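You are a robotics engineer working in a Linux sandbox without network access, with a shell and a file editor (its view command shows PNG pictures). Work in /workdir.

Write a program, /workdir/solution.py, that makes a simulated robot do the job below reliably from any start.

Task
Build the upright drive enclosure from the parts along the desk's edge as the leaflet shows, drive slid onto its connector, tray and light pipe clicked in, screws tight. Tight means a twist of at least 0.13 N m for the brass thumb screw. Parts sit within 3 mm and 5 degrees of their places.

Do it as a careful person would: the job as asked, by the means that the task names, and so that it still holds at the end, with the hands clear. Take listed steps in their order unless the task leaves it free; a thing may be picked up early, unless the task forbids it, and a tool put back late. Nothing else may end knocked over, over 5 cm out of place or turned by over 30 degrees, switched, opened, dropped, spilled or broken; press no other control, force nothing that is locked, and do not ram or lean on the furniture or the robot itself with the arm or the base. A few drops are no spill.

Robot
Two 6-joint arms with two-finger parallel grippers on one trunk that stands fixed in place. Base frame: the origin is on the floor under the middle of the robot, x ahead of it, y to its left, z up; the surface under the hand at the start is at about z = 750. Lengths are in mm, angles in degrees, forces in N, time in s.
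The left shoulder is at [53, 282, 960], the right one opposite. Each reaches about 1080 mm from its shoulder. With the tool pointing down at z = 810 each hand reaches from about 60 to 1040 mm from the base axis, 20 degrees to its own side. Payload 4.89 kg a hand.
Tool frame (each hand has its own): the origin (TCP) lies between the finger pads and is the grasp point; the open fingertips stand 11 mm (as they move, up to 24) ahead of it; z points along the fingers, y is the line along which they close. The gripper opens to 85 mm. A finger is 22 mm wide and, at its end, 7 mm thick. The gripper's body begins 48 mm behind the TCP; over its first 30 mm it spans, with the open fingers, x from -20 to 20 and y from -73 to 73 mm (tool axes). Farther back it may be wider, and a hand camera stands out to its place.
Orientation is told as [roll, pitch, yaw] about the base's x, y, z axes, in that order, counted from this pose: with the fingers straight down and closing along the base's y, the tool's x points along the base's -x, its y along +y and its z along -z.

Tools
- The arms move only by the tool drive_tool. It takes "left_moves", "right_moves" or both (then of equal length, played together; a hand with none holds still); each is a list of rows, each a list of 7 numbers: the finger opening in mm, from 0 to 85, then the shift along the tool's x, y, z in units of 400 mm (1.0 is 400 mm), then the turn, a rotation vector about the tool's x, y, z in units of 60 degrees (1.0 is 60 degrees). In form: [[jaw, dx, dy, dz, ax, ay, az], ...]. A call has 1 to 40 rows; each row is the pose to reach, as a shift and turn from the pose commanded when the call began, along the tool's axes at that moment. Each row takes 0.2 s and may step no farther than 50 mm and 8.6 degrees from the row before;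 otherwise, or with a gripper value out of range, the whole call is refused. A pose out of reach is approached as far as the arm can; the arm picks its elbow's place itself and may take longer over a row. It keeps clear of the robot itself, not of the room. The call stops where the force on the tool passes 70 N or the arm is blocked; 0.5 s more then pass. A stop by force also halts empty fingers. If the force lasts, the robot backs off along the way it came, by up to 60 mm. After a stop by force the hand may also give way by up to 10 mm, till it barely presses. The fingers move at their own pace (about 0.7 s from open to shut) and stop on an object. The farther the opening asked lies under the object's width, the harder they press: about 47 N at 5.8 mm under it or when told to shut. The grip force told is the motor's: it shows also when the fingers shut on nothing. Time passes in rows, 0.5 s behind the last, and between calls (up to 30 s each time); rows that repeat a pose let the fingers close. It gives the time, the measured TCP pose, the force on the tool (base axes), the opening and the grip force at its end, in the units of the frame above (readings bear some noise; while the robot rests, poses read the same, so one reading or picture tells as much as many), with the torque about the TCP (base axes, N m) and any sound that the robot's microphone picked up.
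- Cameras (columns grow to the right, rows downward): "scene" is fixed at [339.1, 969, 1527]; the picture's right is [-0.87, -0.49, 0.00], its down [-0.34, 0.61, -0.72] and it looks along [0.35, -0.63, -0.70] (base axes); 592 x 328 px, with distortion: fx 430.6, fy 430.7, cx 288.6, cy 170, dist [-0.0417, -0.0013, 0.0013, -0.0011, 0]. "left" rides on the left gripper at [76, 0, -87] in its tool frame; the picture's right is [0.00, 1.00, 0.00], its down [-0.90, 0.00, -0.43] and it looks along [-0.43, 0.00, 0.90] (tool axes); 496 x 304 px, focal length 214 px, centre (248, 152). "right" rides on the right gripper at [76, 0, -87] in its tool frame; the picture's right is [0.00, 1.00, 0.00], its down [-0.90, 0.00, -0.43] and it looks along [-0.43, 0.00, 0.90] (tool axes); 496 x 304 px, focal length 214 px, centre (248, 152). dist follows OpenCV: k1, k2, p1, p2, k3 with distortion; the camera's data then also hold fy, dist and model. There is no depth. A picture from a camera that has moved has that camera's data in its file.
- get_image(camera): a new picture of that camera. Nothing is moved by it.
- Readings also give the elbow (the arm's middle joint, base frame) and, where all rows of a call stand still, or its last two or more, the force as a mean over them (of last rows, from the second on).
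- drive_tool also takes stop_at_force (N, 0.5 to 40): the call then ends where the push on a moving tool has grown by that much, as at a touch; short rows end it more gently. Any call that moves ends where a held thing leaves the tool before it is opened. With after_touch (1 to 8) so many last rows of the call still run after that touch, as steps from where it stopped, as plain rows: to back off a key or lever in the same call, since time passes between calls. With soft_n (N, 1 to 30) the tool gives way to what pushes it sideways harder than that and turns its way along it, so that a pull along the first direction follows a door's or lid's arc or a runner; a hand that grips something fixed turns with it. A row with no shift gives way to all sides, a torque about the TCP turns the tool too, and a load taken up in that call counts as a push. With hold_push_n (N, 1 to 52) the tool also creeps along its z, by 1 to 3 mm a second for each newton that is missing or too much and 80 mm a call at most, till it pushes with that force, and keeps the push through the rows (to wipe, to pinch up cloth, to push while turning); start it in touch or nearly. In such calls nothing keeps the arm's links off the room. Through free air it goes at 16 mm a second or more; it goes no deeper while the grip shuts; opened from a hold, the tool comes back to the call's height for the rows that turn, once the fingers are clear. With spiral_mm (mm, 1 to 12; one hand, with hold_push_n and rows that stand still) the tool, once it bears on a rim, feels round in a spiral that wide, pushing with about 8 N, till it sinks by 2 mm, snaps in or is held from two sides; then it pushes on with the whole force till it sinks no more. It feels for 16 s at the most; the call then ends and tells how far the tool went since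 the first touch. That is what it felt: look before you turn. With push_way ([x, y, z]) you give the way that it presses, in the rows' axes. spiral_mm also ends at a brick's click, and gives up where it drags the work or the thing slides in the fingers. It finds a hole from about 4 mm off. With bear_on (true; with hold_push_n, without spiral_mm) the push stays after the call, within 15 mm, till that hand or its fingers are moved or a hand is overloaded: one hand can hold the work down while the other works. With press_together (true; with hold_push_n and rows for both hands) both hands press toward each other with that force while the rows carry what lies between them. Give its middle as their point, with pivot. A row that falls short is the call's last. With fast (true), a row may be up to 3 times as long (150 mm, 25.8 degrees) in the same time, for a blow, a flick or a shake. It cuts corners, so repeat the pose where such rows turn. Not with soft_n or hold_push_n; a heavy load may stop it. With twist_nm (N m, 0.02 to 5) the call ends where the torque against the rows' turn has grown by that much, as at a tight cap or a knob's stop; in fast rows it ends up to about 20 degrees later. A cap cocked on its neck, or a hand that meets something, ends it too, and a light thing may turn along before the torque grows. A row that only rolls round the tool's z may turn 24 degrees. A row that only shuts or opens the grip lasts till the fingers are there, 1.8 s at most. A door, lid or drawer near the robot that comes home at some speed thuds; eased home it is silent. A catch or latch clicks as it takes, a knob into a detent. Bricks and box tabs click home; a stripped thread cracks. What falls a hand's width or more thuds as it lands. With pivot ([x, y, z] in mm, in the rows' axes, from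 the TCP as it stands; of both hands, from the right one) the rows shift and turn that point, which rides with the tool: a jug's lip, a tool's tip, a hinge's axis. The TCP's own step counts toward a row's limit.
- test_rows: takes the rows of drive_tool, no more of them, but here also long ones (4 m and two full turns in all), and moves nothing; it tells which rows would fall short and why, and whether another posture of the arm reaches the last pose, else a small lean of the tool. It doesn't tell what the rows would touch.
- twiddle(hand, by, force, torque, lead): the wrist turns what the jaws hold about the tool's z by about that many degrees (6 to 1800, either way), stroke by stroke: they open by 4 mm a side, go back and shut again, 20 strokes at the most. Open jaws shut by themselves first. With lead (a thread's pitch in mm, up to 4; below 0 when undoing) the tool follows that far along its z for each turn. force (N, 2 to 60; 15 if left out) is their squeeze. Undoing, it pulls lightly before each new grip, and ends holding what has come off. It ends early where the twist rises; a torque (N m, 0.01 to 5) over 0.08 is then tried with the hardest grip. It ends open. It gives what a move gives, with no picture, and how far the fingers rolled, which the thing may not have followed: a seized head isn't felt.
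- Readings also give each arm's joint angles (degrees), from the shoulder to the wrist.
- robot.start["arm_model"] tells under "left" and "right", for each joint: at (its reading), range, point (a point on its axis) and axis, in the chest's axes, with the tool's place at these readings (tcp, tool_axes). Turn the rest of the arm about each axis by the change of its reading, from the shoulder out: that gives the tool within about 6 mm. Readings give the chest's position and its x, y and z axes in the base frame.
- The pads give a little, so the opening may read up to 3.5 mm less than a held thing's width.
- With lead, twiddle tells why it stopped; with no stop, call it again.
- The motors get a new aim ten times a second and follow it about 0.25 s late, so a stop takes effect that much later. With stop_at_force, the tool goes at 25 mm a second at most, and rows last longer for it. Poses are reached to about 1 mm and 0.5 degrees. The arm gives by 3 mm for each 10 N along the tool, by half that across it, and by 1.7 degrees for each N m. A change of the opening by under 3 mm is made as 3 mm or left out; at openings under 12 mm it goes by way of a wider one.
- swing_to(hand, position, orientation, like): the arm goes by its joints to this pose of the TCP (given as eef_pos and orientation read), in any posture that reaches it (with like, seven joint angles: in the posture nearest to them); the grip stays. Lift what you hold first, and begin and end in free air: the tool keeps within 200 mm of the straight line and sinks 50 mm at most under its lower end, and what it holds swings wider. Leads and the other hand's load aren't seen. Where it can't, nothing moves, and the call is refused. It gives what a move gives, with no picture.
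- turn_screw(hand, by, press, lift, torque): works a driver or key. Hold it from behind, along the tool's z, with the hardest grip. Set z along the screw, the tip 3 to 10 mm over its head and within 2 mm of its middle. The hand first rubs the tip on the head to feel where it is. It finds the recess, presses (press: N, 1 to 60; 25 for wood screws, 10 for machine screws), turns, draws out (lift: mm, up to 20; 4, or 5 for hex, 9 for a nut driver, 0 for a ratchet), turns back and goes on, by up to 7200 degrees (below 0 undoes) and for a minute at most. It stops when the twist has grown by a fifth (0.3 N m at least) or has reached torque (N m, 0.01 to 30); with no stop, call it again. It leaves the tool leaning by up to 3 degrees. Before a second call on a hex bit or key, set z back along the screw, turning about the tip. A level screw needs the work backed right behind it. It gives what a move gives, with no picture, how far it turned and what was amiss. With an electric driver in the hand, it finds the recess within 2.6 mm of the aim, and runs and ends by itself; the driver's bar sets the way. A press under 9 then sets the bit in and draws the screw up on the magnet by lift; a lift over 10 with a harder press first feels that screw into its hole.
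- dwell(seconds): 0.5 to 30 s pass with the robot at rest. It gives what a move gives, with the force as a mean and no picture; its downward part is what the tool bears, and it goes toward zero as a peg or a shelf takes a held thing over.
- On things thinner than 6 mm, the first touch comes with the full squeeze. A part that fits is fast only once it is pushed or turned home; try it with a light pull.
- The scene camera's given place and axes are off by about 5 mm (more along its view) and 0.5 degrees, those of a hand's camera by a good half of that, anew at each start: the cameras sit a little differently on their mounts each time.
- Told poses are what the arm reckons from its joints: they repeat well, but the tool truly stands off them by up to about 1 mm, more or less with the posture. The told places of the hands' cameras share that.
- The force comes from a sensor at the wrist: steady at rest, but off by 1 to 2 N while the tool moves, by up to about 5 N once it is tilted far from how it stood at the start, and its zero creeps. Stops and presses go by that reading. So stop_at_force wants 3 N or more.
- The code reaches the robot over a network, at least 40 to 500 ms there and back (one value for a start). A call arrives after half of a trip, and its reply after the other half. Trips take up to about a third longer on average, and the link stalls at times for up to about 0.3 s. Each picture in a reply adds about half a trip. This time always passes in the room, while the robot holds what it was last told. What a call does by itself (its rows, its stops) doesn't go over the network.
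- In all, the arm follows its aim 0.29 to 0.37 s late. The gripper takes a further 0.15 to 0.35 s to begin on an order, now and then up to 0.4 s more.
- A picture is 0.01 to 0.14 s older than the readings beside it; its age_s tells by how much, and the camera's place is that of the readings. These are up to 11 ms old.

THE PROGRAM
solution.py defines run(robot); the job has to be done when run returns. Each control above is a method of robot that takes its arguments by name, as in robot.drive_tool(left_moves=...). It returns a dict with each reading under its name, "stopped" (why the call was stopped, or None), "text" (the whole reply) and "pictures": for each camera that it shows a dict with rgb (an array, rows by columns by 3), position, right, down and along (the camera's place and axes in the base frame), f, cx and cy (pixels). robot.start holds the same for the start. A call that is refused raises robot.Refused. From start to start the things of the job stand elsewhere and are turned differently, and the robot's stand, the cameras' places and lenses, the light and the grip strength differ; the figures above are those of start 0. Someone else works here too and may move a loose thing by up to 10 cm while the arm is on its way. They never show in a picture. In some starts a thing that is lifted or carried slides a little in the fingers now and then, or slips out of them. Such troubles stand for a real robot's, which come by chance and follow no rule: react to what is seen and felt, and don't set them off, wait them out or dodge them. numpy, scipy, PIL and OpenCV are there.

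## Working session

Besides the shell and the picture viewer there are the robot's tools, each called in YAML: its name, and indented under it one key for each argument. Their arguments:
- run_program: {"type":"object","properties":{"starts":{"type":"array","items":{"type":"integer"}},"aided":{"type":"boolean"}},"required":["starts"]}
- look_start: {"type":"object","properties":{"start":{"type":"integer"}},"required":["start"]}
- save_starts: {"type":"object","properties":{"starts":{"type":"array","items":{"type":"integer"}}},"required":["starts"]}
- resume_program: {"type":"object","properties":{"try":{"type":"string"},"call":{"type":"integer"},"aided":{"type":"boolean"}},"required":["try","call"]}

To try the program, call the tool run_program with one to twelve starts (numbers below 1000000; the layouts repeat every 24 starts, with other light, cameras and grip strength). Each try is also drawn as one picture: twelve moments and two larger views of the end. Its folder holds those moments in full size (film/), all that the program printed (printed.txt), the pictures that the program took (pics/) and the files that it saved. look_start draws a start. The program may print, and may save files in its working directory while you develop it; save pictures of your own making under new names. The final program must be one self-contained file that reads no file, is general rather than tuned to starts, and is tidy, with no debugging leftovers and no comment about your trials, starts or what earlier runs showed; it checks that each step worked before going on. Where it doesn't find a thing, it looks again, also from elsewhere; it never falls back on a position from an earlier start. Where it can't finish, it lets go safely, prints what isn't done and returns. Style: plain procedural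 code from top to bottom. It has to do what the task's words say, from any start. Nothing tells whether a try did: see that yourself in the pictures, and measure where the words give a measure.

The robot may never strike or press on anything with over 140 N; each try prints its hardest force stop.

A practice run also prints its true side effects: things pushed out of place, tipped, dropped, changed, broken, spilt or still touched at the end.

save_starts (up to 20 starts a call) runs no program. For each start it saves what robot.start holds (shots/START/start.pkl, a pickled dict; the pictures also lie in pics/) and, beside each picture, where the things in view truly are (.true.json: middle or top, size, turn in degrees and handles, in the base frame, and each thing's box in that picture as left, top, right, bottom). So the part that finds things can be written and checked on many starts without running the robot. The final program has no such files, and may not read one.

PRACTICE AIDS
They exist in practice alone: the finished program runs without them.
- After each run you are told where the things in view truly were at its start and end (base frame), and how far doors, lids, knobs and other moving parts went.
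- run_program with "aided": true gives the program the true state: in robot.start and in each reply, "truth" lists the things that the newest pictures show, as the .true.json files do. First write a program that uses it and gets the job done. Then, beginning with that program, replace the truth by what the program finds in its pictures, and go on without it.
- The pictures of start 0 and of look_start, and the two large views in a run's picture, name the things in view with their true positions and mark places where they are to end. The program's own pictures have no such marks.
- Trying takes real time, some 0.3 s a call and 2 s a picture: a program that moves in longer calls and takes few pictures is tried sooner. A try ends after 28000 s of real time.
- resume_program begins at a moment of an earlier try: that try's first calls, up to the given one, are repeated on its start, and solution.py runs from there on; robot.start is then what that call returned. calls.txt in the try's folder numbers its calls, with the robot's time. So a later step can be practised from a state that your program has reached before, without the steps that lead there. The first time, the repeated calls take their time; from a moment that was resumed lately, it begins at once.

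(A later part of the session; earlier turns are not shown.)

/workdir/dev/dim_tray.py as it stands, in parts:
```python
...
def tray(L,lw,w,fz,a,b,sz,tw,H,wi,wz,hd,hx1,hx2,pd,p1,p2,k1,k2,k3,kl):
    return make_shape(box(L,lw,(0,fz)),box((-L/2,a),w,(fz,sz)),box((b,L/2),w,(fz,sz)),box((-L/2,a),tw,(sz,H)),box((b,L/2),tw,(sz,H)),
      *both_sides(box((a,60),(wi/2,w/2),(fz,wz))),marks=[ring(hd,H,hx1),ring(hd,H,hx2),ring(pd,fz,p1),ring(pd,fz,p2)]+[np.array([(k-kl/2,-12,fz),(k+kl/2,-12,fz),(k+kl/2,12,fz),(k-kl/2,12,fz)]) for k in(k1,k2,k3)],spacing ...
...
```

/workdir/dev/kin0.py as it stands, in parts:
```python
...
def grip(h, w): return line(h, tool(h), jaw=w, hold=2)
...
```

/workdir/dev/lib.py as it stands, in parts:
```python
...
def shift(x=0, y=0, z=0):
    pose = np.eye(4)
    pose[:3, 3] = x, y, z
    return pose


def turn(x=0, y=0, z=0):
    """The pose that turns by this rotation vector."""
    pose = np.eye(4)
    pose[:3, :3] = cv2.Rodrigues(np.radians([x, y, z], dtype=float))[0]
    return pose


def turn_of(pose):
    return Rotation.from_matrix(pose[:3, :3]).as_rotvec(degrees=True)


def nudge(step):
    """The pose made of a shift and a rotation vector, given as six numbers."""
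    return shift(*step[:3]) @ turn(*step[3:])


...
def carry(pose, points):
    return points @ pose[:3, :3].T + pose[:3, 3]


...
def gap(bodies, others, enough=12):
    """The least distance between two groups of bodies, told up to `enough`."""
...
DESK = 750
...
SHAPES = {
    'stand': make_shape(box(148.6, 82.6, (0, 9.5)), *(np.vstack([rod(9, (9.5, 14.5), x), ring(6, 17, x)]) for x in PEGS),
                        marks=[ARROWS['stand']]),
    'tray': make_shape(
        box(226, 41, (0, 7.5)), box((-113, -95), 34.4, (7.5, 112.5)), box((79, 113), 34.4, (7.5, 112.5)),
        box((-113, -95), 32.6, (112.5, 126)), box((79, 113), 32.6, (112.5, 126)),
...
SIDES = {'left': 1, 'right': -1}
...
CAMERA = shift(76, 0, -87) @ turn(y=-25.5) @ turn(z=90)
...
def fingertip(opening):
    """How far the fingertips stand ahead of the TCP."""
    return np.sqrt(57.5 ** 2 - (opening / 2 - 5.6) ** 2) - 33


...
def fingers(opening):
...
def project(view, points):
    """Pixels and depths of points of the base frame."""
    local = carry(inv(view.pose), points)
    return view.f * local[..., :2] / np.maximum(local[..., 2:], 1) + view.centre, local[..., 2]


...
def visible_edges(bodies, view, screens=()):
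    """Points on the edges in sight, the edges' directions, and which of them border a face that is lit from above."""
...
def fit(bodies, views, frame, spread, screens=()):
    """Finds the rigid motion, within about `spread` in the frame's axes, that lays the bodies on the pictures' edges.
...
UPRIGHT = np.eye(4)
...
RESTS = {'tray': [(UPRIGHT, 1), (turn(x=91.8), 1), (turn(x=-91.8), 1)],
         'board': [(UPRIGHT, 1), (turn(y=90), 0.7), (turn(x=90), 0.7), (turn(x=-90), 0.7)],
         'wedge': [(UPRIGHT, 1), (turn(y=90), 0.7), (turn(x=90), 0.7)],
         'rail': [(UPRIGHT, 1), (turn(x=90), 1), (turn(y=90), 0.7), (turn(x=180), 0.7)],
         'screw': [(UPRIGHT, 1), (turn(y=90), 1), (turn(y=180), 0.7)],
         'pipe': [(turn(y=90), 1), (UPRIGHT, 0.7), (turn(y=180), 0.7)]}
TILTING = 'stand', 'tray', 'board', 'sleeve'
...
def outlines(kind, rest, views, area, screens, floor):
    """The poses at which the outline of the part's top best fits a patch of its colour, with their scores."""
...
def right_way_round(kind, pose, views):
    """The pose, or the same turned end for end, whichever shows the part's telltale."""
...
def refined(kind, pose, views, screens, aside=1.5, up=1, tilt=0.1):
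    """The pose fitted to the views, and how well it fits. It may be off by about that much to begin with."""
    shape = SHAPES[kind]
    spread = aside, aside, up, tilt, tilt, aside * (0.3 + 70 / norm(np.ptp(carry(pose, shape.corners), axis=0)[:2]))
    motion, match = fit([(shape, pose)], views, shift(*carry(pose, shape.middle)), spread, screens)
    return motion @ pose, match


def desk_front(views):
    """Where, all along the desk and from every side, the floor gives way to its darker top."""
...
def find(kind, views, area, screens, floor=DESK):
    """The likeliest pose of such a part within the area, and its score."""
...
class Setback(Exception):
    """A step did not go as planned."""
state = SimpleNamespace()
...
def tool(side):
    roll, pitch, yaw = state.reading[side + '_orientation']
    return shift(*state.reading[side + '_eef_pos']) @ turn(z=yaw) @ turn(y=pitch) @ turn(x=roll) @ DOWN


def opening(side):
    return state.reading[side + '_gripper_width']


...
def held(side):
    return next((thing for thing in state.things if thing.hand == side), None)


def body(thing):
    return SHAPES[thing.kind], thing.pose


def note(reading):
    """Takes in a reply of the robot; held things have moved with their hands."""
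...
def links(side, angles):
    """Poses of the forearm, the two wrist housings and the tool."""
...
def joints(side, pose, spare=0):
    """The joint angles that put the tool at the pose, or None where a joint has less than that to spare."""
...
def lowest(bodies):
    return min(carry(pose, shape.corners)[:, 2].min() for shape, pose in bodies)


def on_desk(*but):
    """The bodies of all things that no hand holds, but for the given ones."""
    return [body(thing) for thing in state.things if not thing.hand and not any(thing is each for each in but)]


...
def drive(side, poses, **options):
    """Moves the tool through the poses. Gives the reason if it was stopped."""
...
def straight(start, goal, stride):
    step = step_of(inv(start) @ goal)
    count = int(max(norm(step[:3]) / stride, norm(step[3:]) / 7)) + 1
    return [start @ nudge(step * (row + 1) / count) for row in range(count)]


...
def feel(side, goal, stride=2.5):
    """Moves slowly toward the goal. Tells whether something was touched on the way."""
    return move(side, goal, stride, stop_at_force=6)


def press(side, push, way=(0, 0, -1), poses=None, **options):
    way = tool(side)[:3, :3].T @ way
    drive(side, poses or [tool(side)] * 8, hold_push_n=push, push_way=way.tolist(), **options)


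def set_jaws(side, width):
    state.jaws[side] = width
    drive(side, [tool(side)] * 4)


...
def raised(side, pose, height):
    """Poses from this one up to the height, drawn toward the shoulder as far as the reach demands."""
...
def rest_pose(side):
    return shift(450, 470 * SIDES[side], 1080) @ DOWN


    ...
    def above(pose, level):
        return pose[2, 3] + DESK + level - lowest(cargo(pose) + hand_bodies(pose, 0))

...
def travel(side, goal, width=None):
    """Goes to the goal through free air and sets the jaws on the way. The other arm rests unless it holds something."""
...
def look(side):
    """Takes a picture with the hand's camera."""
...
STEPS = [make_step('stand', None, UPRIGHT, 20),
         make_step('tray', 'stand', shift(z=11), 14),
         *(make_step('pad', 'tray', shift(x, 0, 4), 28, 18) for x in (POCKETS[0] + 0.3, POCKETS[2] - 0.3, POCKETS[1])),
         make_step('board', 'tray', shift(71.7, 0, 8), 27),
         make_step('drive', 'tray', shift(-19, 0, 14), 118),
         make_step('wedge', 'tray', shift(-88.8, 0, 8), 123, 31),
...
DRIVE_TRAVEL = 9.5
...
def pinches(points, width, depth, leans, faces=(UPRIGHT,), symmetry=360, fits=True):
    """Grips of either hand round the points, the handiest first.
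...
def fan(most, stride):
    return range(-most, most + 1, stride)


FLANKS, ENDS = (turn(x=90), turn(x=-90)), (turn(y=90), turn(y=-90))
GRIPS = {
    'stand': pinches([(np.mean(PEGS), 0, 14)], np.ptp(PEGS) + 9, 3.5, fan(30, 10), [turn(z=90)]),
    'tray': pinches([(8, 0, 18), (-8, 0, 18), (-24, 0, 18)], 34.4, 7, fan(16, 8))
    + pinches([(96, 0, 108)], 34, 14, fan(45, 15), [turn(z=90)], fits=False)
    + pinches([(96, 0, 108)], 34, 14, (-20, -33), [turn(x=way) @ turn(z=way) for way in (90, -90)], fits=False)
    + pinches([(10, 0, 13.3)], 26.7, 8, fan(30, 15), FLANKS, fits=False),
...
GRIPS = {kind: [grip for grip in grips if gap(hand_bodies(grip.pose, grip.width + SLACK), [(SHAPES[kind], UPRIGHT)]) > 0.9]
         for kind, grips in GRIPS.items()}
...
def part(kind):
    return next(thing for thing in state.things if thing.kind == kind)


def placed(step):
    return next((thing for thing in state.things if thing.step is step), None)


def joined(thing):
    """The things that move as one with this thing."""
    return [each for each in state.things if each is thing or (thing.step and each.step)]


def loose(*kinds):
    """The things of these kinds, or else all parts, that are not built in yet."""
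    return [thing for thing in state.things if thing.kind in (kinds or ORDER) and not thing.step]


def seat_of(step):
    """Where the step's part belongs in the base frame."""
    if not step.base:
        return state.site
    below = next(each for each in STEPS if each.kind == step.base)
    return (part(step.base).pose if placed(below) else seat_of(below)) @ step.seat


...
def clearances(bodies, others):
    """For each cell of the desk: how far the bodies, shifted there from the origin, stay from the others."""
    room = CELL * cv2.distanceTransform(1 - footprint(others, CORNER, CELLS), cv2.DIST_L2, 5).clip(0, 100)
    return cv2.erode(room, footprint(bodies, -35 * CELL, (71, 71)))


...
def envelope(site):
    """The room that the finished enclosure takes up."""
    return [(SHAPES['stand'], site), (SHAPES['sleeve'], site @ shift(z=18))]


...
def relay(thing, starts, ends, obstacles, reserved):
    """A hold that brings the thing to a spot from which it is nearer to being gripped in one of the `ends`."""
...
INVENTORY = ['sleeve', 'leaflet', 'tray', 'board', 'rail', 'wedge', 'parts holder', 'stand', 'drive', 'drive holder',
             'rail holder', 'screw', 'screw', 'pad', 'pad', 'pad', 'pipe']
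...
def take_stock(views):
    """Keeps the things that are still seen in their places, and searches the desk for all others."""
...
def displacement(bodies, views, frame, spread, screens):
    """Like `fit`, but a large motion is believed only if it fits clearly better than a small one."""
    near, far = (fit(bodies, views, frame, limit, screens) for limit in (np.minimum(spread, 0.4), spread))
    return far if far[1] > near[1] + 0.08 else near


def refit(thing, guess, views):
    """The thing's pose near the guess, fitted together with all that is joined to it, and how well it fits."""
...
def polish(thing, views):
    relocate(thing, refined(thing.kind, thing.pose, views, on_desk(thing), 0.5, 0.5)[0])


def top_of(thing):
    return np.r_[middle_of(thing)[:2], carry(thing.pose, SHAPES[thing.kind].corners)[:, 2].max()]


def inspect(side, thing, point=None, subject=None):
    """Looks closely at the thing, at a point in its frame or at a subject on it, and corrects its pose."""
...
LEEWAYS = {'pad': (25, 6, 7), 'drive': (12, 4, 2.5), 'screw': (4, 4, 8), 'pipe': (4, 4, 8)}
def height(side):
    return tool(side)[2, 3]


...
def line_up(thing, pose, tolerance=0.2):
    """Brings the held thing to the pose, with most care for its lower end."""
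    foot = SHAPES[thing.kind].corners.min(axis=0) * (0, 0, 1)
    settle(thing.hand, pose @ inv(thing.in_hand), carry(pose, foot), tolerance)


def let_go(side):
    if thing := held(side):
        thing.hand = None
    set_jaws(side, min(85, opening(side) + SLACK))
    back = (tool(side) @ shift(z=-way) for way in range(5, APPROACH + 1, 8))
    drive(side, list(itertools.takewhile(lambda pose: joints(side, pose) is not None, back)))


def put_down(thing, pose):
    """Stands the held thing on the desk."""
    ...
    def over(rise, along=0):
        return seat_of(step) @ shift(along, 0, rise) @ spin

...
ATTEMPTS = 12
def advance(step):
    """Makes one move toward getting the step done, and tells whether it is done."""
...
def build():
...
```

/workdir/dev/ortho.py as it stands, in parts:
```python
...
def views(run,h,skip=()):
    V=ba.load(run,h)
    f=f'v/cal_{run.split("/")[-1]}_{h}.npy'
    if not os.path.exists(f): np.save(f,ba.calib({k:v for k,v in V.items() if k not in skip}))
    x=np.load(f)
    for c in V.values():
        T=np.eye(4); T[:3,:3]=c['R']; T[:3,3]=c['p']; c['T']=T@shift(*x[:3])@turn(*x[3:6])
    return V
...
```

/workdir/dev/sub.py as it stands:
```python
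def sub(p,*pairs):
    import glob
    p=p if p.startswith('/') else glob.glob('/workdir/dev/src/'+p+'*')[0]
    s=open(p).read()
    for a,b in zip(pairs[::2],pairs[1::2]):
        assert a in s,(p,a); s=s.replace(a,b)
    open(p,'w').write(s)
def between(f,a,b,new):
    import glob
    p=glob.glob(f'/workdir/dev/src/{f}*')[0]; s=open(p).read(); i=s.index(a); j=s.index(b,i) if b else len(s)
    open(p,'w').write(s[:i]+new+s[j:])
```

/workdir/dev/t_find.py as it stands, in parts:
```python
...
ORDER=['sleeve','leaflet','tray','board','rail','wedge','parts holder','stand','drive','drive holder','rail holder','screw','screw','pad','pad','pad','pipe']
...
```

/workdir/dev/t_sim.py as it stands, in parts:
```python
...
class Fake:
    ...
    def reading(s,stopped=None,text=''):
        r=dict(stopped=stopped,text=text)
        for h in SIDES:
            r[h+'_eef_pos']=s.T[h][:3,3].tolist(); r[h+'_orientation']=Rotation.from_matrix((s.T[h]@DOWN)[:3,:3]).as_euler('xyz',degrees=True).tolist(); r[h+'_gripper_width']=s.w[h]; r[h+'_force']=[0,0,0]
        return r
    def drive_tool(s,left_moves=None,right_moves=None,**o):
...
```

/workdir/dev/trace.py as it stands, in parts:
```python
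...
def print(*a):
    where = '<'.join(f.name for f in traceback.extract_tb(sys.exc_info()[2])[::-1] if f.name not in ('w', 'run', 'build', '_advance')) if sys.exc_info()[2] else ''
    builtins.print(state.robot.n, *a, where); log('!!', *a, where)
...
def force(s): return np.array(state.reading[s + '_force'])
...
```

```bash
cd /workdir && cp -r dev/src dev/src035 && cat > /tmp/e.py <<'E'
from sub import sub, between
sub('30','''def mount_from''' if 0 else '''    return frame @ nudge(total) @ inv(frame), match
''','''    return frame @ nudge(total) @ inv(frame), match


def score_of(result):
    return result[1]


def hunt(body, views, frame, spread, screens):
    """Like `fit`, for motions that are too large for it: tries guesses that are scattered round the best one so far."""
    (shape, pose), leader = body, (np.eye(4), 0)
    for step in np.random.default_rng(0).normal(size=(50, 6)) * spread:
        guess = leader[0] @ frame @ nudge(step) @ inv(frame)
        motion, match = fit([(shape, guess @ pose)], views, guess @ frame, np.divide(spread, 2.5), screens)
        leader = max(leader, (motion @ guess, match), key=score_of)
    return leader
''')
sub('35',"key=lambda result: result[1]","key=score_of")
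between('40',"RESTS = {","TILTING",'''RESTS = {'tray': [(UPRIGHT, 1), (turn(x=91.8), 1), (turn(x=-91.8), 1)],
         'pad': [(UPRIGHT, 1), (turn(y=90), 0.6)],
         'board': [(UPRIGHT, 1), *((rest, 0.6) for rest in FLANKS + ENDS[:1])],
         'wedge': [(UPRIGHT, 1), (turn(y=90), 0.6), (turn(x=90), 0.6)],
         'rail': [(UPRIGHT, 1), (turn(x=90), 1), (turn(y=90), 0.7), (turn(x=180), 0.6)],
         'sleeve': [(UPRIGHT, 1), *((rest, 0.6) for rest in FLANKS + ENDS)],
         'screw': [(UPRIGHT, 1), (turn(y=90), 1), (turn(y=180), 0.6)],
         'pipe': [(turn(y=90), 1), (turn(y=180), 0.6)]}
''')
sub('40',"UPRIGHT = np.eye(4)\n","UPRIGHT, FLANKS, ENDS = np.eye(4), (turn(x=90), turn(x=-90)), (turn(y=90), turn(y=-90))\n")
between('40',"def find(",None,'''def find(kind, views, area, screens, floors=(DESK,), mirages=()):
    """The likeliest pose of such a part within the area, and its score.

    It may lie on any of the floors, most likely the first, and is less likely where it has been sought in vain.
    """
    leader = None, 0
    for floor, (rest, odds) in itertools.product(floors, RESTS.get(kind, [(UPRIGHT, 1)])):
        for score, pose in outlines('drive holder' if kind == 'drive' else kind, rest, views, area, screens, floor):
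            misses = sum(norm(carry(pose, SHAPES[kind].middle) - mirage) < 25 for mirage in mirages)
            score *= odds * 0.8 ** (floor != floors[0]) * 0.4 ** misses
            if score > leader[1]:
                tilt = 0.1 + (kind in TILTING)
                pose, _ = refined(kind, shift(z=2) @ right_way_round(kind, pose, views), views, screens, 3, 4, tilt / 3)
                pose, match = refined(kind, right_way_round(kind, pose, views), views, screens, 2, 1.5, tilt)
                leader = max(leader, (pose, score * match), key=score_of)
    return leader


''')
sub('50','''def gripping(side):
    return state.jaws[side] == 0 and opening(side) > 4
''','''def force(side):
    return np.array(state.reading[side + '_force'])


def gripping(side):
    return state.jaws[side] == 0 and opening(side) > 0.8
''','''    for first in range(0, len(poses), 40):
        origin''','''    reason = None
    for first in range(0, len(poses), 40):
        origin''','''        if note(state.robot.drive_tool(**{side + '_moves': rows}, **options))['stopped']:
            break
    return state.reading['stopped']
''','''        if reason := note(state.robot.drive_tool(**{side + '_moves': rows}, **options))['stopped']:
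            break
    if reason and 'left the tool' in reason:
        raise Setback(f'something has slipped from the {side} hand')
    return reason
''','''    for tolerance in finest + np.array([0, 0, 0, 0.05, 0.05, 0.1, 0.15, 0.25, 0.4]):
''','''    free = force(side)
    for tolerance in finest + np.array([0, 0, 0, 0.05, 0.05, 0.1, 0.15, 0.25, 0.4]):
        if norm(force(side) - free) > 7:
            return
''','''    poses = [start, *(links(side, first + (last - first) * part)[-1] for part in share), goal]
    return [pose for a, b in zip(poses, poses[1:]) for pose in straight(a, b, 40)]
''','''    return in_strides([start, *(links(side, first + (last - first) * part)[-1] for part in share), goal], 40)
''','''def move(side, goal, stride=10''','''def in_strides(poses, stride):
    return [pose for start, goal in zip(poses, poses[1:]) for pose in straight(start, goal, stride)]


def move(side, goal, stride=10''',
'''or None. Long ways lead high above the parts."""''','''or None.

    An empty hand makes long ways high above the parts; a load is carried no higher than it has to be.
    """''','''    levels = (170, 230, 290, 140, 90, 40) if norm((goal - start)[:2, 3]) > 130 else (40, 90, 140, 170, 230, 290)
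''','''    far = norm((goal - start)[:2, 3]) > 130
    levels = (170, 230, 290, 145, 100, 55) if far and not load else (55, 100, 145, 170, 230, 290)
''',"above(pose, 20) < pose[2, 3]","above(pose, 42) < pose[2, 3]",
"        if drive(side, poses):\n","        if drive(side, in_strides(poses, 16) if held(side) else poses):\n",
"        travel(side, rest_pose(side))","        travel(side, rest_pose(side), None if held(side) else 85)")
sub('60',"FLANKS, ENDS = (turn(x=90), turn(x=-90)), (turn(y=90), turn(y=-90))\n","CROSSED = [turn(x=way) @ turn(z=way) for way in (90, -90)]\n",
"[turn(x=way) @ turn(z=way) for way in (90, -90)], fits=False)","CROSSED, fits=False)",
"30, 8, fan(30, 10)),","""30, 8, fan(30, 10))
    + pinches([(0, 0, 84)], 30, 4.5, fan(45, 45), ENDS)
    + pinches([(0, 0, 84)], 13, 9, (0, -45), CROSSED, fits=False),""",
"24, 7, fan(45, 15), symmetry=180),","""24, 7, fan(45, 15), symmetry=180)
    + pinches([(0, 0, 94)], 24, 3.5, (0, 45), ENDS[:1], symmetry=180)
    + pinches([(0, 0, 94)], 10.9, 8, (0, -45), CROSSED[:1], symmetry=180, fits=False),""",
"40.5, 16, fan(40, 20), fits=False),","""40.5, 16, fan(40, 20), fits=False)
    + pinches([(111.7, 0, 119)], 2, 15.7, [-55], FLANKS, symmetry=180, fits=False),""",
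"19.3, 8, (0, 35, 55), ENDS[:1], symmetry=30, fits=False),","""19.3, 8, (0, 35, 55), ENDS[:1], symmetry=30, fits=False)
    + pinches([(0, 0, -5)], 19.3, 8.3, [-45], ENDS[:1], symmetry=30, fits=False),""",
"fan(25, 25), ENDS[:1], symmetry=30, fits=False),","""fan(25, 25), ENDS[:1], symmetry=30, fits=False)
    + pinches([(0, 0, -12.3)], 6, 5.2, [-45], ENDS[:1], symmetry=30, fits=False),""",
"pinches([(-48, 0, 84)], 26, 16, fan(10, 10))","pinches([(-48, 0, 84)], 26, 20, fan(10, 10))",
"""    strain, room = 0, np.inf
    for pose in poses[::-1]:
        angles = joints(grip.side, pose, state.spare)
""","""    strain, room = 0, np.inf
    for pose in poses[::-1]:
        angles = joints(grip.side, pose, state.spare) if pose[2, 2] < 0.1 else None
""","+ 10 / odds, np.inf)","+ 20 / odds - 10, np.inf)",
"""    for yaw in range(0, 180, 15):
        taken = envelope(turn(z=yaw))
        costs = np.where((clearances(taken, fixed) > 3) & (stretch < 11), stretch + abs(yaw - 90) / 30, np.inf)
""","""    for yaw in range(0, 180, 10):
        taken = envelope(turn(z=yaw))
        room = clearances(taken, fixed)
        costs = np.where((room > 3) & (stretch < 11), stretch + abs(yaw - 90) / 30 + 2 * (room < 7), np.inf)
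""",
"""    for state.site in [stand.pose] + [shift(x, y, DESK) @ turn(z=yaw) for _, x, y, yaw in sorted(sites)]:
""","""    for state.site in itertools.chain([stand.pose], (roomiest(x, y, yaw) for _, x, y, yaw in sorted(sites))):
""","def choose_site():",'''def roomiest(x, y, yaw):
    """Of the sites right round this one, the one that keeps farthest from the holders and the leaflet."""
    sites = [shift(x + dx, y + dy, DESK) @ turn(z=yaw) for dx, dy in itertools.product((0, -2, 2), repeat=2)]
    return max(sites, key=lambda site: gap(envelope(site), on_desk(*loose()), 8))


def choose_site():''')

between('70',"def take_stock","def viewpoints",'''def take_stock(views):
    """Keeps the things that are still seen in their places, and searches the desk for all others."""
    state.front = state.front or desk_front(views)
    again = bool(state.things)
    state.things = [thing for thing in state.things if thing.step or thing.doubted or (
        not thing.missed and refined(thing.kind, thing.pose, views, on_desk(thing))[1] > 0.35)]
    for index, kind in enumerate(INVENTORY):
        if sum(thing.kind == kind for thing in state.things) > INVENTORY[:index].count(kind):
            continue
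        area = (state.front, -680), (1030, 900) if kind == 'leaflet' else (1010, 480)
        doubted = again and kind in ORDER
        if kind == 'drive holder' and state.things[-1].kind == 'drive':
            pose = state.things[-1].pose
        else:
            pose, _ = find(kind, views, area, on_desk(), shelves() if doubted else [DESK], state.mirages[kind])
        if pose is None:
            raise Setback(f'the {kind} is not to be seen')
        if kind not in ORDER:
            pose = shift(*pose[:2, 3], DESK) @ turn(z=np.degrees(np.arctan2(pose[1, 0], pose[0, 0])))
        state.homes.setdefault(kind, pose[:2, 3])
        state.things.append(SimpleNamespace(kind=kind, pose=pose, hand=None, step=None, missed=False, doubted=doubted,
                                            side='left' if pose[1, 3] > 0 else 'right'))


''')
sub('70',"def overview(",'''def shelves():
    """The heights at which a part that fell may have come to lie: on the desk, on low things, on the enclosure."""
    tops = [top_of(thing)[2] for thing in state.things if thing.step and thing.kind in ('drive', 'sleeve')]
    return [DESK, DESK + 10, DESK + 20, *sorted(tops)[-1:]]


def miss(thing, reason):
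    """Notes that the thing is not where it seemed to be."""
    thing.missed = True
    state.mirages[thing.kind].append(middle_of(thing))
    return Setback(f'the {thing.kind} {reason}')


def overview(''','''def top_of(thing):
    return np.r_[middle_of(thing)[:2], carry(thing.pose, SHAPES[thing.kind].corners)[:, 2].max()]


''','',"def relocate(",'''def top_of(thing):
    return np.r_[middle_of(thing)[:2], carry(thing.pose, SHAPES[thing.kind].corners)[:, 2].max()]


def relocate(''',"\n\ndef middle_of",'''# Turns that leave a part's outline much the same, and the height of the point about which they go.
FLIPS = {'rail': (5, [*FLANKS, turn(x=180)]), 'board': (48, [turn(x=180), turn(y=180), turn(z=180)]),
         'wedge': (52, [turn(x=180)]), 'sleeve': (60, [turn(x=180)])}


def middle_of''')
between('70',"def track(","def polish",'''def lookalikes(kind, pose):
    """Poses that are easily taken for this one."""
    shape, (level, flips) = SHAPES[kind], FLIPS.get(kind, (0, []))
    poses = [pose @ shift(z=level) @ flip @ shift(z=-level) for flip in flips]
    if norm(np.ptp(carry(pose, shape.corners), axis=0)[:2]) < 55:
        hub = shift(*carry(pose, shape.solids[0].mean(axis=0)))
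        poses += [hub @ turn(z=yaw) @ inv(hub) @ pose for yaw in range(30, 360, 30)]
    return poses


def evidence(thing, pose, match, views):
    """How much speaks for the pose: edges that are borne out, not being sunk in the desk, and being near the last one."""
    bodies = [(SHAPES[thing.kind], pose)]
    edges = sum(len(visible_edges(bodies, view)[0]) for view in views) / len(SHAPES[thing.kind].points)
    return (match - 0.38) * edges - 0.05 * max(0, DESK - 1.5 - lowest(bodies)) - norm((pose - thing.pose)[:3, 3]) / 4000


def search(thing, views):
    """The pose of a loose thing, and how well it fits. It may have been moved, turned, tipped over or propped up."""
    kind, middle, screens = thing.kind, middle_of(thing)[:2], on_desk(thing)
    pose, match = refit(thing, thing.pose, views)
    found, _ = find(kind, views, (middle - 120, middle + 120), screens, [DESK] if match > 0.5 else shelves())
    if found is not None and (rival := refit(thing, found, views))[1] > match + 0.06:
        pose, match = rival
    if match < 0.5:
        for guess in [pose] + [found] * (found is not None):
            motion, better = hunt((SHAPES[kind], guess), views, shift(*carry(guess, SHAPES[kind].middle)), (4, 4, 4, 7, 7, 5), screens)
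            if better > match + 0.12:
                pose, match = motion @ guess, better
    fits = [(pose, match), *(refit(thing, guess, views) for guess in lookalikes(kind, pose))]
    pose, match = max(fits, key=lambda result: evidence(thing, *result, views))
    return right_way_round(kind, pose, views), match


def follow(thing, views):
    """The pose of a part that is built in, and how well it fits. The whole enclosure may have been moved."""
    leader, middle = refit(thing, thing.pose, views), middle_of(thing)[:2]
    if leader[1] > 0.45:
        return leader
    marker = min(joined(thing), key=lambda each: INVENTORY.index(each.kind))
    found, _ = find(marker.kind, views, (middle - 120, middle + 120), on_desk(*joined(thing)), [marker.pose[2, 3]])
    rival = leader if found is None else refit(thing, found @ inv(marker.pose) @ thing.pose, views)
    return rival if rival[1] > leader[1] + 0.06 else leader


def track(thing, views):
    """Finds the thing again in close views."""
    pose, match = follow(thing, views) if thing.step else search(thing, views)
    thing.doubted = thing.missed = False
    if match < 0.33:
        raise miss(thing, 'is not where it was')
    relocate(thing, pose)
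    polish(thing, views)


''')
sub('80','''    if abs(opening(side) - hold.width) > 2.5:
        raise Setback(f'the jaws did not shut squarely on the {thing.kind}')
''','''    if abs(opening(side) - hold.width) > 2.5 or not gripping(side):
        raise miss(thing, 'is not squarely between the jaws')
''','''    thing.hand, thing.grip, thing.in_hand = side, hold, shift(x, 0, z) @ turn(y=pitch) @ inv(hold.pose)
''','''    thing.hand = thing.side = side
    thing.origin, thing.grip, thing.in_hand = thing.pose, hold, shift(x, 0, z) @ turn(y=pitch) @ inv(hold.pose)
''')
between('80',"def check_grip","def line_up",'''def slipped(thing):
    return opening(thing.hand) < thing.grip.width - 4 or not gripping(thing.hand)


def look_past(thing):
    """Takes a picture with the thing in hand, and follows it if it has slid in the fingers."""
    if slipped(thing):
        raise Setback(f'the {thing.kind} has left the hand')
    side = thing.hand
    view, pads = look(side), tool(side) @ shift(z=fingertip(opening(side)) - 8)
    motion, match = displacement([body(thing)], [view], pads, (2, 0.2, 2, 0.2, 2, 0.2), on_desk())
    if match < 0.45 and SHAPES[thing.kind].radius > 40:
        slide, better = hunt(body(thing), [view], pads, (4, 0.05, 6, 0.05, 3, 0.05), on_desk())
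        motion = slide if better > match + 0.12 else motion
    edges = visible_edges([body(thing)], view, on_desk())[0]
    if abs(project(view, carry(motion, edges))[0] - project(view, edges)[0]).max(initial=0) > 2.5:
        thing.pose = motion @ thing.pose
        thing.in_hand = inv(tool(side)) @ thing.pose
    view.hand.append(body(thing))
    return view


''')
between('80',"def put_down","def sink_pins",'''def put_down(thing, pose):
    """Stands the held thing on the desk. If it touches early, it may have slid in the fingers, and is tried once more."""
    side = thing.hand
    for _ in range(2):
        travel(side, shift(z=25) @ pose @ inv(thing.in_hand))
        look_past(thing)
        line_up(thing, shift(z=18) @ pose, 0.5)
        if not feel(side, shift(z=-29) @ tool(side), 2):
            raise Setback(f'the {thing.kind} meets nothing')
        if thing.pose[2, 3] < pose[2, 3] + 6:
            break
    thing.doubted, thing.pose = thing.pose[2, 3] > pose[2, 3] + 6, pose
    let_go(side)


def sink(thing, level, beyond, within):
    """Lowers the held thing to the level, or as far beyond it, and feels round for the way in wherever it catches."""
    side = thing.hand
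    for attempt in range(4):
        feel(side, shift(z=level - beyond - thing.pose[2, 3]) @ tool(side))
        if thing.pose[2, 3] > level + within and not attempt:
            look_past(thing)
        if thing.pose[2, 3] > level + within:
            press(side, 10, spiral_mm=3)
            press(side, 1)
        if thing.pose[2, 3] < level + within:
            return
    raise Setback(f'the {thing.kind} does not go in')


''')
sub('80',"    surface = height(side)\n","    surface = thing.pose[2, 3]\n","sink(side, surface - depth","sink(thing, surface - depth",
"sink(side, height(side) - step.entry + step.drop,","sink(thing, over(step.drop)[2, 3],",
"""    thing.missed = match < 0.3
    if thing.missed or (abs(error[:3]) > LEEWAYS.get(thing.kind, (4, 4, 2.5))).any():
        thing.pose, thing.step = motion @ thing.pose, None
""","""    if match < 0.3 or (abs(error[:3]) > LEEWAYS.get(thing.kind, (4, 4, 2.5))).any():
        thing.pose, thing.step, thing.doubted = motion @ thing.pose, None, True
""","inspect(thing.grip.side, base","inspect(thing.side, base","fan(18, 6)","fan(24, 6)","'pad': (25, 6, 7)","'pad': (28, 6, 7)",
"""    along, sloping = tray.pose[:3, 0], (tray.pose @ turn(y=15))[:3, 0]
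    for push in 8, 8, 12, 17, 22, 27, 33, 39, 45, 52, 52:
        pitch = turn_of(inv(tool(side)) @ level)[1]
        press(side, push, sloping if push > 8 else along, [tool(side) @ turn(y=pitch * min(1, row / 4)) for row in range(1, 11)])
        if state.clicked:
            break
""","""    along, sloping = tray.pose[:3, 0], (tray.pose @ turn(y=(15, 9, 20)[state.setbacks.count(state.finished) % 3]))[:3, 0]
    state.clicked = False
    for push in 8, 8, 12, 17, 22, 27, 33, 39, 45, 52, 52:
        before, aside = tool(side), force(side) @ tool(side)[:3, 1]
        easing = np.array([0, 0.1 * aside, 0, 0, turn_of(inv(before) @ level)[1], 0])
        press(side, push, sloping if push > 8 else along, [before @ nudge(easing * min(1, row / 4)) for row in range(1, 11)])
        gone = (tool(side) - before)[:3, 3] @ along
        if push == 8:
            thing.pose = thing.pose @ shift(gone)
        elif state.clicked or gone > 7:
            break
""","""    thing.pose = seat_of(thing.step) @ shift(DRIVE_TRAVEL)
""","""    if state.clicked:
        thing.pose = seat_of(thing.step) @ shift(DRIVE_TRAVEL)
""","""    state.clicked = False
    if kind in ('rail', 'screw'):""","""    state.clicked = False
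    if kind in ('rail', 'screw'):""","ATTEMPTS = 12","ATTEMPTS = 7")
between('80',"def build",None,'''def build():
    """Does the steps that are left. Until the tray is on, the site is still open to choice."""
    if state.finished < 2:
        part('stand').step, state.finished = None, 0
        choose_site()
    for step in STEPS[state.finished:]:
        if not any(advance(step) for _ in range(12)):
            raise Setback(f'the {step.kind} gets no nearer to its seat')
        state.finished, state.clicked = state.finished + 1, False


def adopt(thing):
    """A part that came down right over a free seat counts as placed there, until a close look shows otherwise."""
    for step in STEPS[2:]:
        if step.kind == thing.kind == ORDER[state.finished] and not placed(step) and not thing.step:
            x, y, _ = abs(carry(inv(seat_of(step)), middle_of(thing)))
            if x < (26 if thing.kind == 'pad' else 12) and y < 14:
                thing.step, thing.pose, thing.doubted = step, seat_of(step), False


def clear_doubts():
    """Looks closely at each part that fell, or that was found anew."""
    for thing in loose():
        if thing.doubted:
            with contextlib.suppress(Setback):
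                inspect(thing.side, thing)
            thing.doubted = False
            if thing.kind == 'pad' and not thing.missed:
                adopt(thing)


def free_hands():
    """Puts down what is still held, and brings both arms to rest."""
    state.spare = 3
    for side in SIDES:
        if thing := held(side):
            with contextlib.suppress(Setback):
                set_jaws(side, 0)
            if slipped(thing):
                thing.hand, thing.doubted, thing.pose = None, True, shift(z=DESK - lowest([body(thing)])) @ thing.pose
                adopt(thing)
        if not held(side) and state.jaws[side] < 85:
            let_go(side)
    for side in SIDES:
        if thing := held(side):
            hold = relay(thing, [thing.grip], GRIPS[thing.kind], on_desk(), [])
            put_down(thing, hold.at @ inv(hold.pose) if hold else thing.origin)
    for side in sorted(SIDES, key=lambda side: -tool(side)[2, 3]):
        rest(side)


def give_up():
    """Lowers what is still held until it stands on something, and takes the hands away."""
    for side in SIDES:
        if held(side):
            with contextlib.suppress(Setback):
                drive(side, straight(tool(side), shift(z=DESK - tool(side)[2, 3]) @ tool(side), 3), stop_at_force=6)
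            let_go(side)
        drive(side, raised(side, tool(side), DESK + 310))


def run(robot):
    vars(state).update(robot=robot, reading=robot.start, jaws=dict.fromkeys(SIDES, 85), mounts=dict.fromkeys(SIDES, CAMERA),
                       things=[], homes={}, shunned=[], mirages={kind: [] for kind in SHAPES}, setbacks=[], front=None,
                       clicked=False, finished=0)
    while state.finished < len(STEPS) and state.setbacks.count(state.finished) < ATTEMPTS:
        try:
            if state.setbacks:
                free_hands()
            take_stock(overview(len(state.setbacks)))
            clear_doubts()
            build()
        except (Setback, robot.Refused) as trouble:
            print(f'Setback: {trouble}.')
            state.setbacks.append(state.finished)
    try:
        free_hands()
    except (Setback, robot.Refused):
        give_up()
    undone = ORDER[state.finished:]
    print(f'Not fitted: {", ".join(undone)}.' if undone else 'The enclosure is built.')
''')
sub('80','''def height(side):
    return tool(side)[2, 3]


''','')
E
dev/py /tmp/e.py && grep -n "height(\|check_grip" dev/src/*.py; cat dev/t_find.py
```

```text
from dv import *
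ORDER=['sleeve','leaflet','tray','board','rail','wedge','parts holder','stand','drive','drive holder','rail holder','screw','screw','pad','pad','pad','pipe']
def err(k,P,s):
    best=None
    if k=='leaflet':
        t=[t for t in TRUTH[s] if t['name']=='enclosure leaflet'][0]; T=[shift(*t['centre'][:2],750)@turn(z=t['yaw'])]
    else: T=[Q for n,Q in poses(s) if n==k]
    Q=min(T,key=lambda Q:norm((Q-P)[:3,3])); m=SHAPES[k].middle if k!='leaflet' else np.array([210,-96,0]); d=norm(carry(P,m)-carry(Q,m))
    n={'pad':4,'screw':360,'pipe':360,'wedge':2,'rail':2}.get(k,2 if 'holder' in k else 1)
    a=min(norm(turn_of(inv(Q)@P@turn(z=360*i/n))) for i in range(n)); return d,a
if __name__=='__main__':
  for s in map(int,sys.argv[1:]):
    V=survey_views(s); B=[]; out=[]; t0=time.time(); A=(desk_front(V),-680),(1010,480); out.append('%d,%d'%A[0])
    for k in ORDER:
        if k=='drive holder' and P is not None: P,sc=P@shift(z=-4),0
        else: P,sc=find(k,V,A if k!='leaflet' else (A[0],(1030,900)),B)
        if P is None: out.append(f'{k} NONE'); continue
        B.append((SHAPES[k],P)); d,a=err(k,P,s); out.append(f'{k[:3]}{k[-1]} {sc:.2f}'+(f' !!{d:.0f}mm {a:.0f}deg' if d>3 or a>5 else ''))
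    print(s,round(time.time()-t0),'|'.join(out),flush=True)
```

```bash
cd /workdir && wc -l dev/src/*.py dev/*.py
```

```text
   140 dev/src/10_geometry.py
    69 dev/src/20_models.py
   137 dev/src/30_fit.py
    44 dev/src/35_calibrate.py
   145 dev/src/40_find.py
   253 dev/src/50_arm.py
   357 dev/src/60_plan.py
   201 dev/src/70_look.py
   378 dev/src/80_hands.py
    40 dev/ba.py
    41 dev/base.py
    16 dev/dim_tray.py
    50 dev/dims.py
    92 dev/dv.py
    17 dev/fit_truth.py
    69 dev/kin0.py
    23 dev/lay.py
  1585 dev/lib.py
    24 dev/ortho.py
    33 dev/plan_view.py
    28 dev/sr.py
    12 dev/stats.py
    11 dev/sub.py
    12 dev/t1.py
    40 dev/t2.py
    30 dev/t3.py
    10 dev/t4.py
    10 dev/t5.py
    11 dev/t_cand.py
    19 dev/t_find.py
    33 dev/t_plan.py
    60 dev/t_sim.py
    86 dev/trace.py
    10 dev/truth.py
    14 dev/x.py
    13 dev/x1.py
    13 dev/x10.py
    14 dev/x11.py
    18 dev/x2.py
    16 dev/x3.py
    18 dev/x4.py
    18 dev/x5.py
    19 dev/x6.py
    10 dev/x7.py
     7 dev/x8.py
    20 dev/x9.py
    15 dev/x9b.py
    72 dev/x_base.py
  4353 total
```

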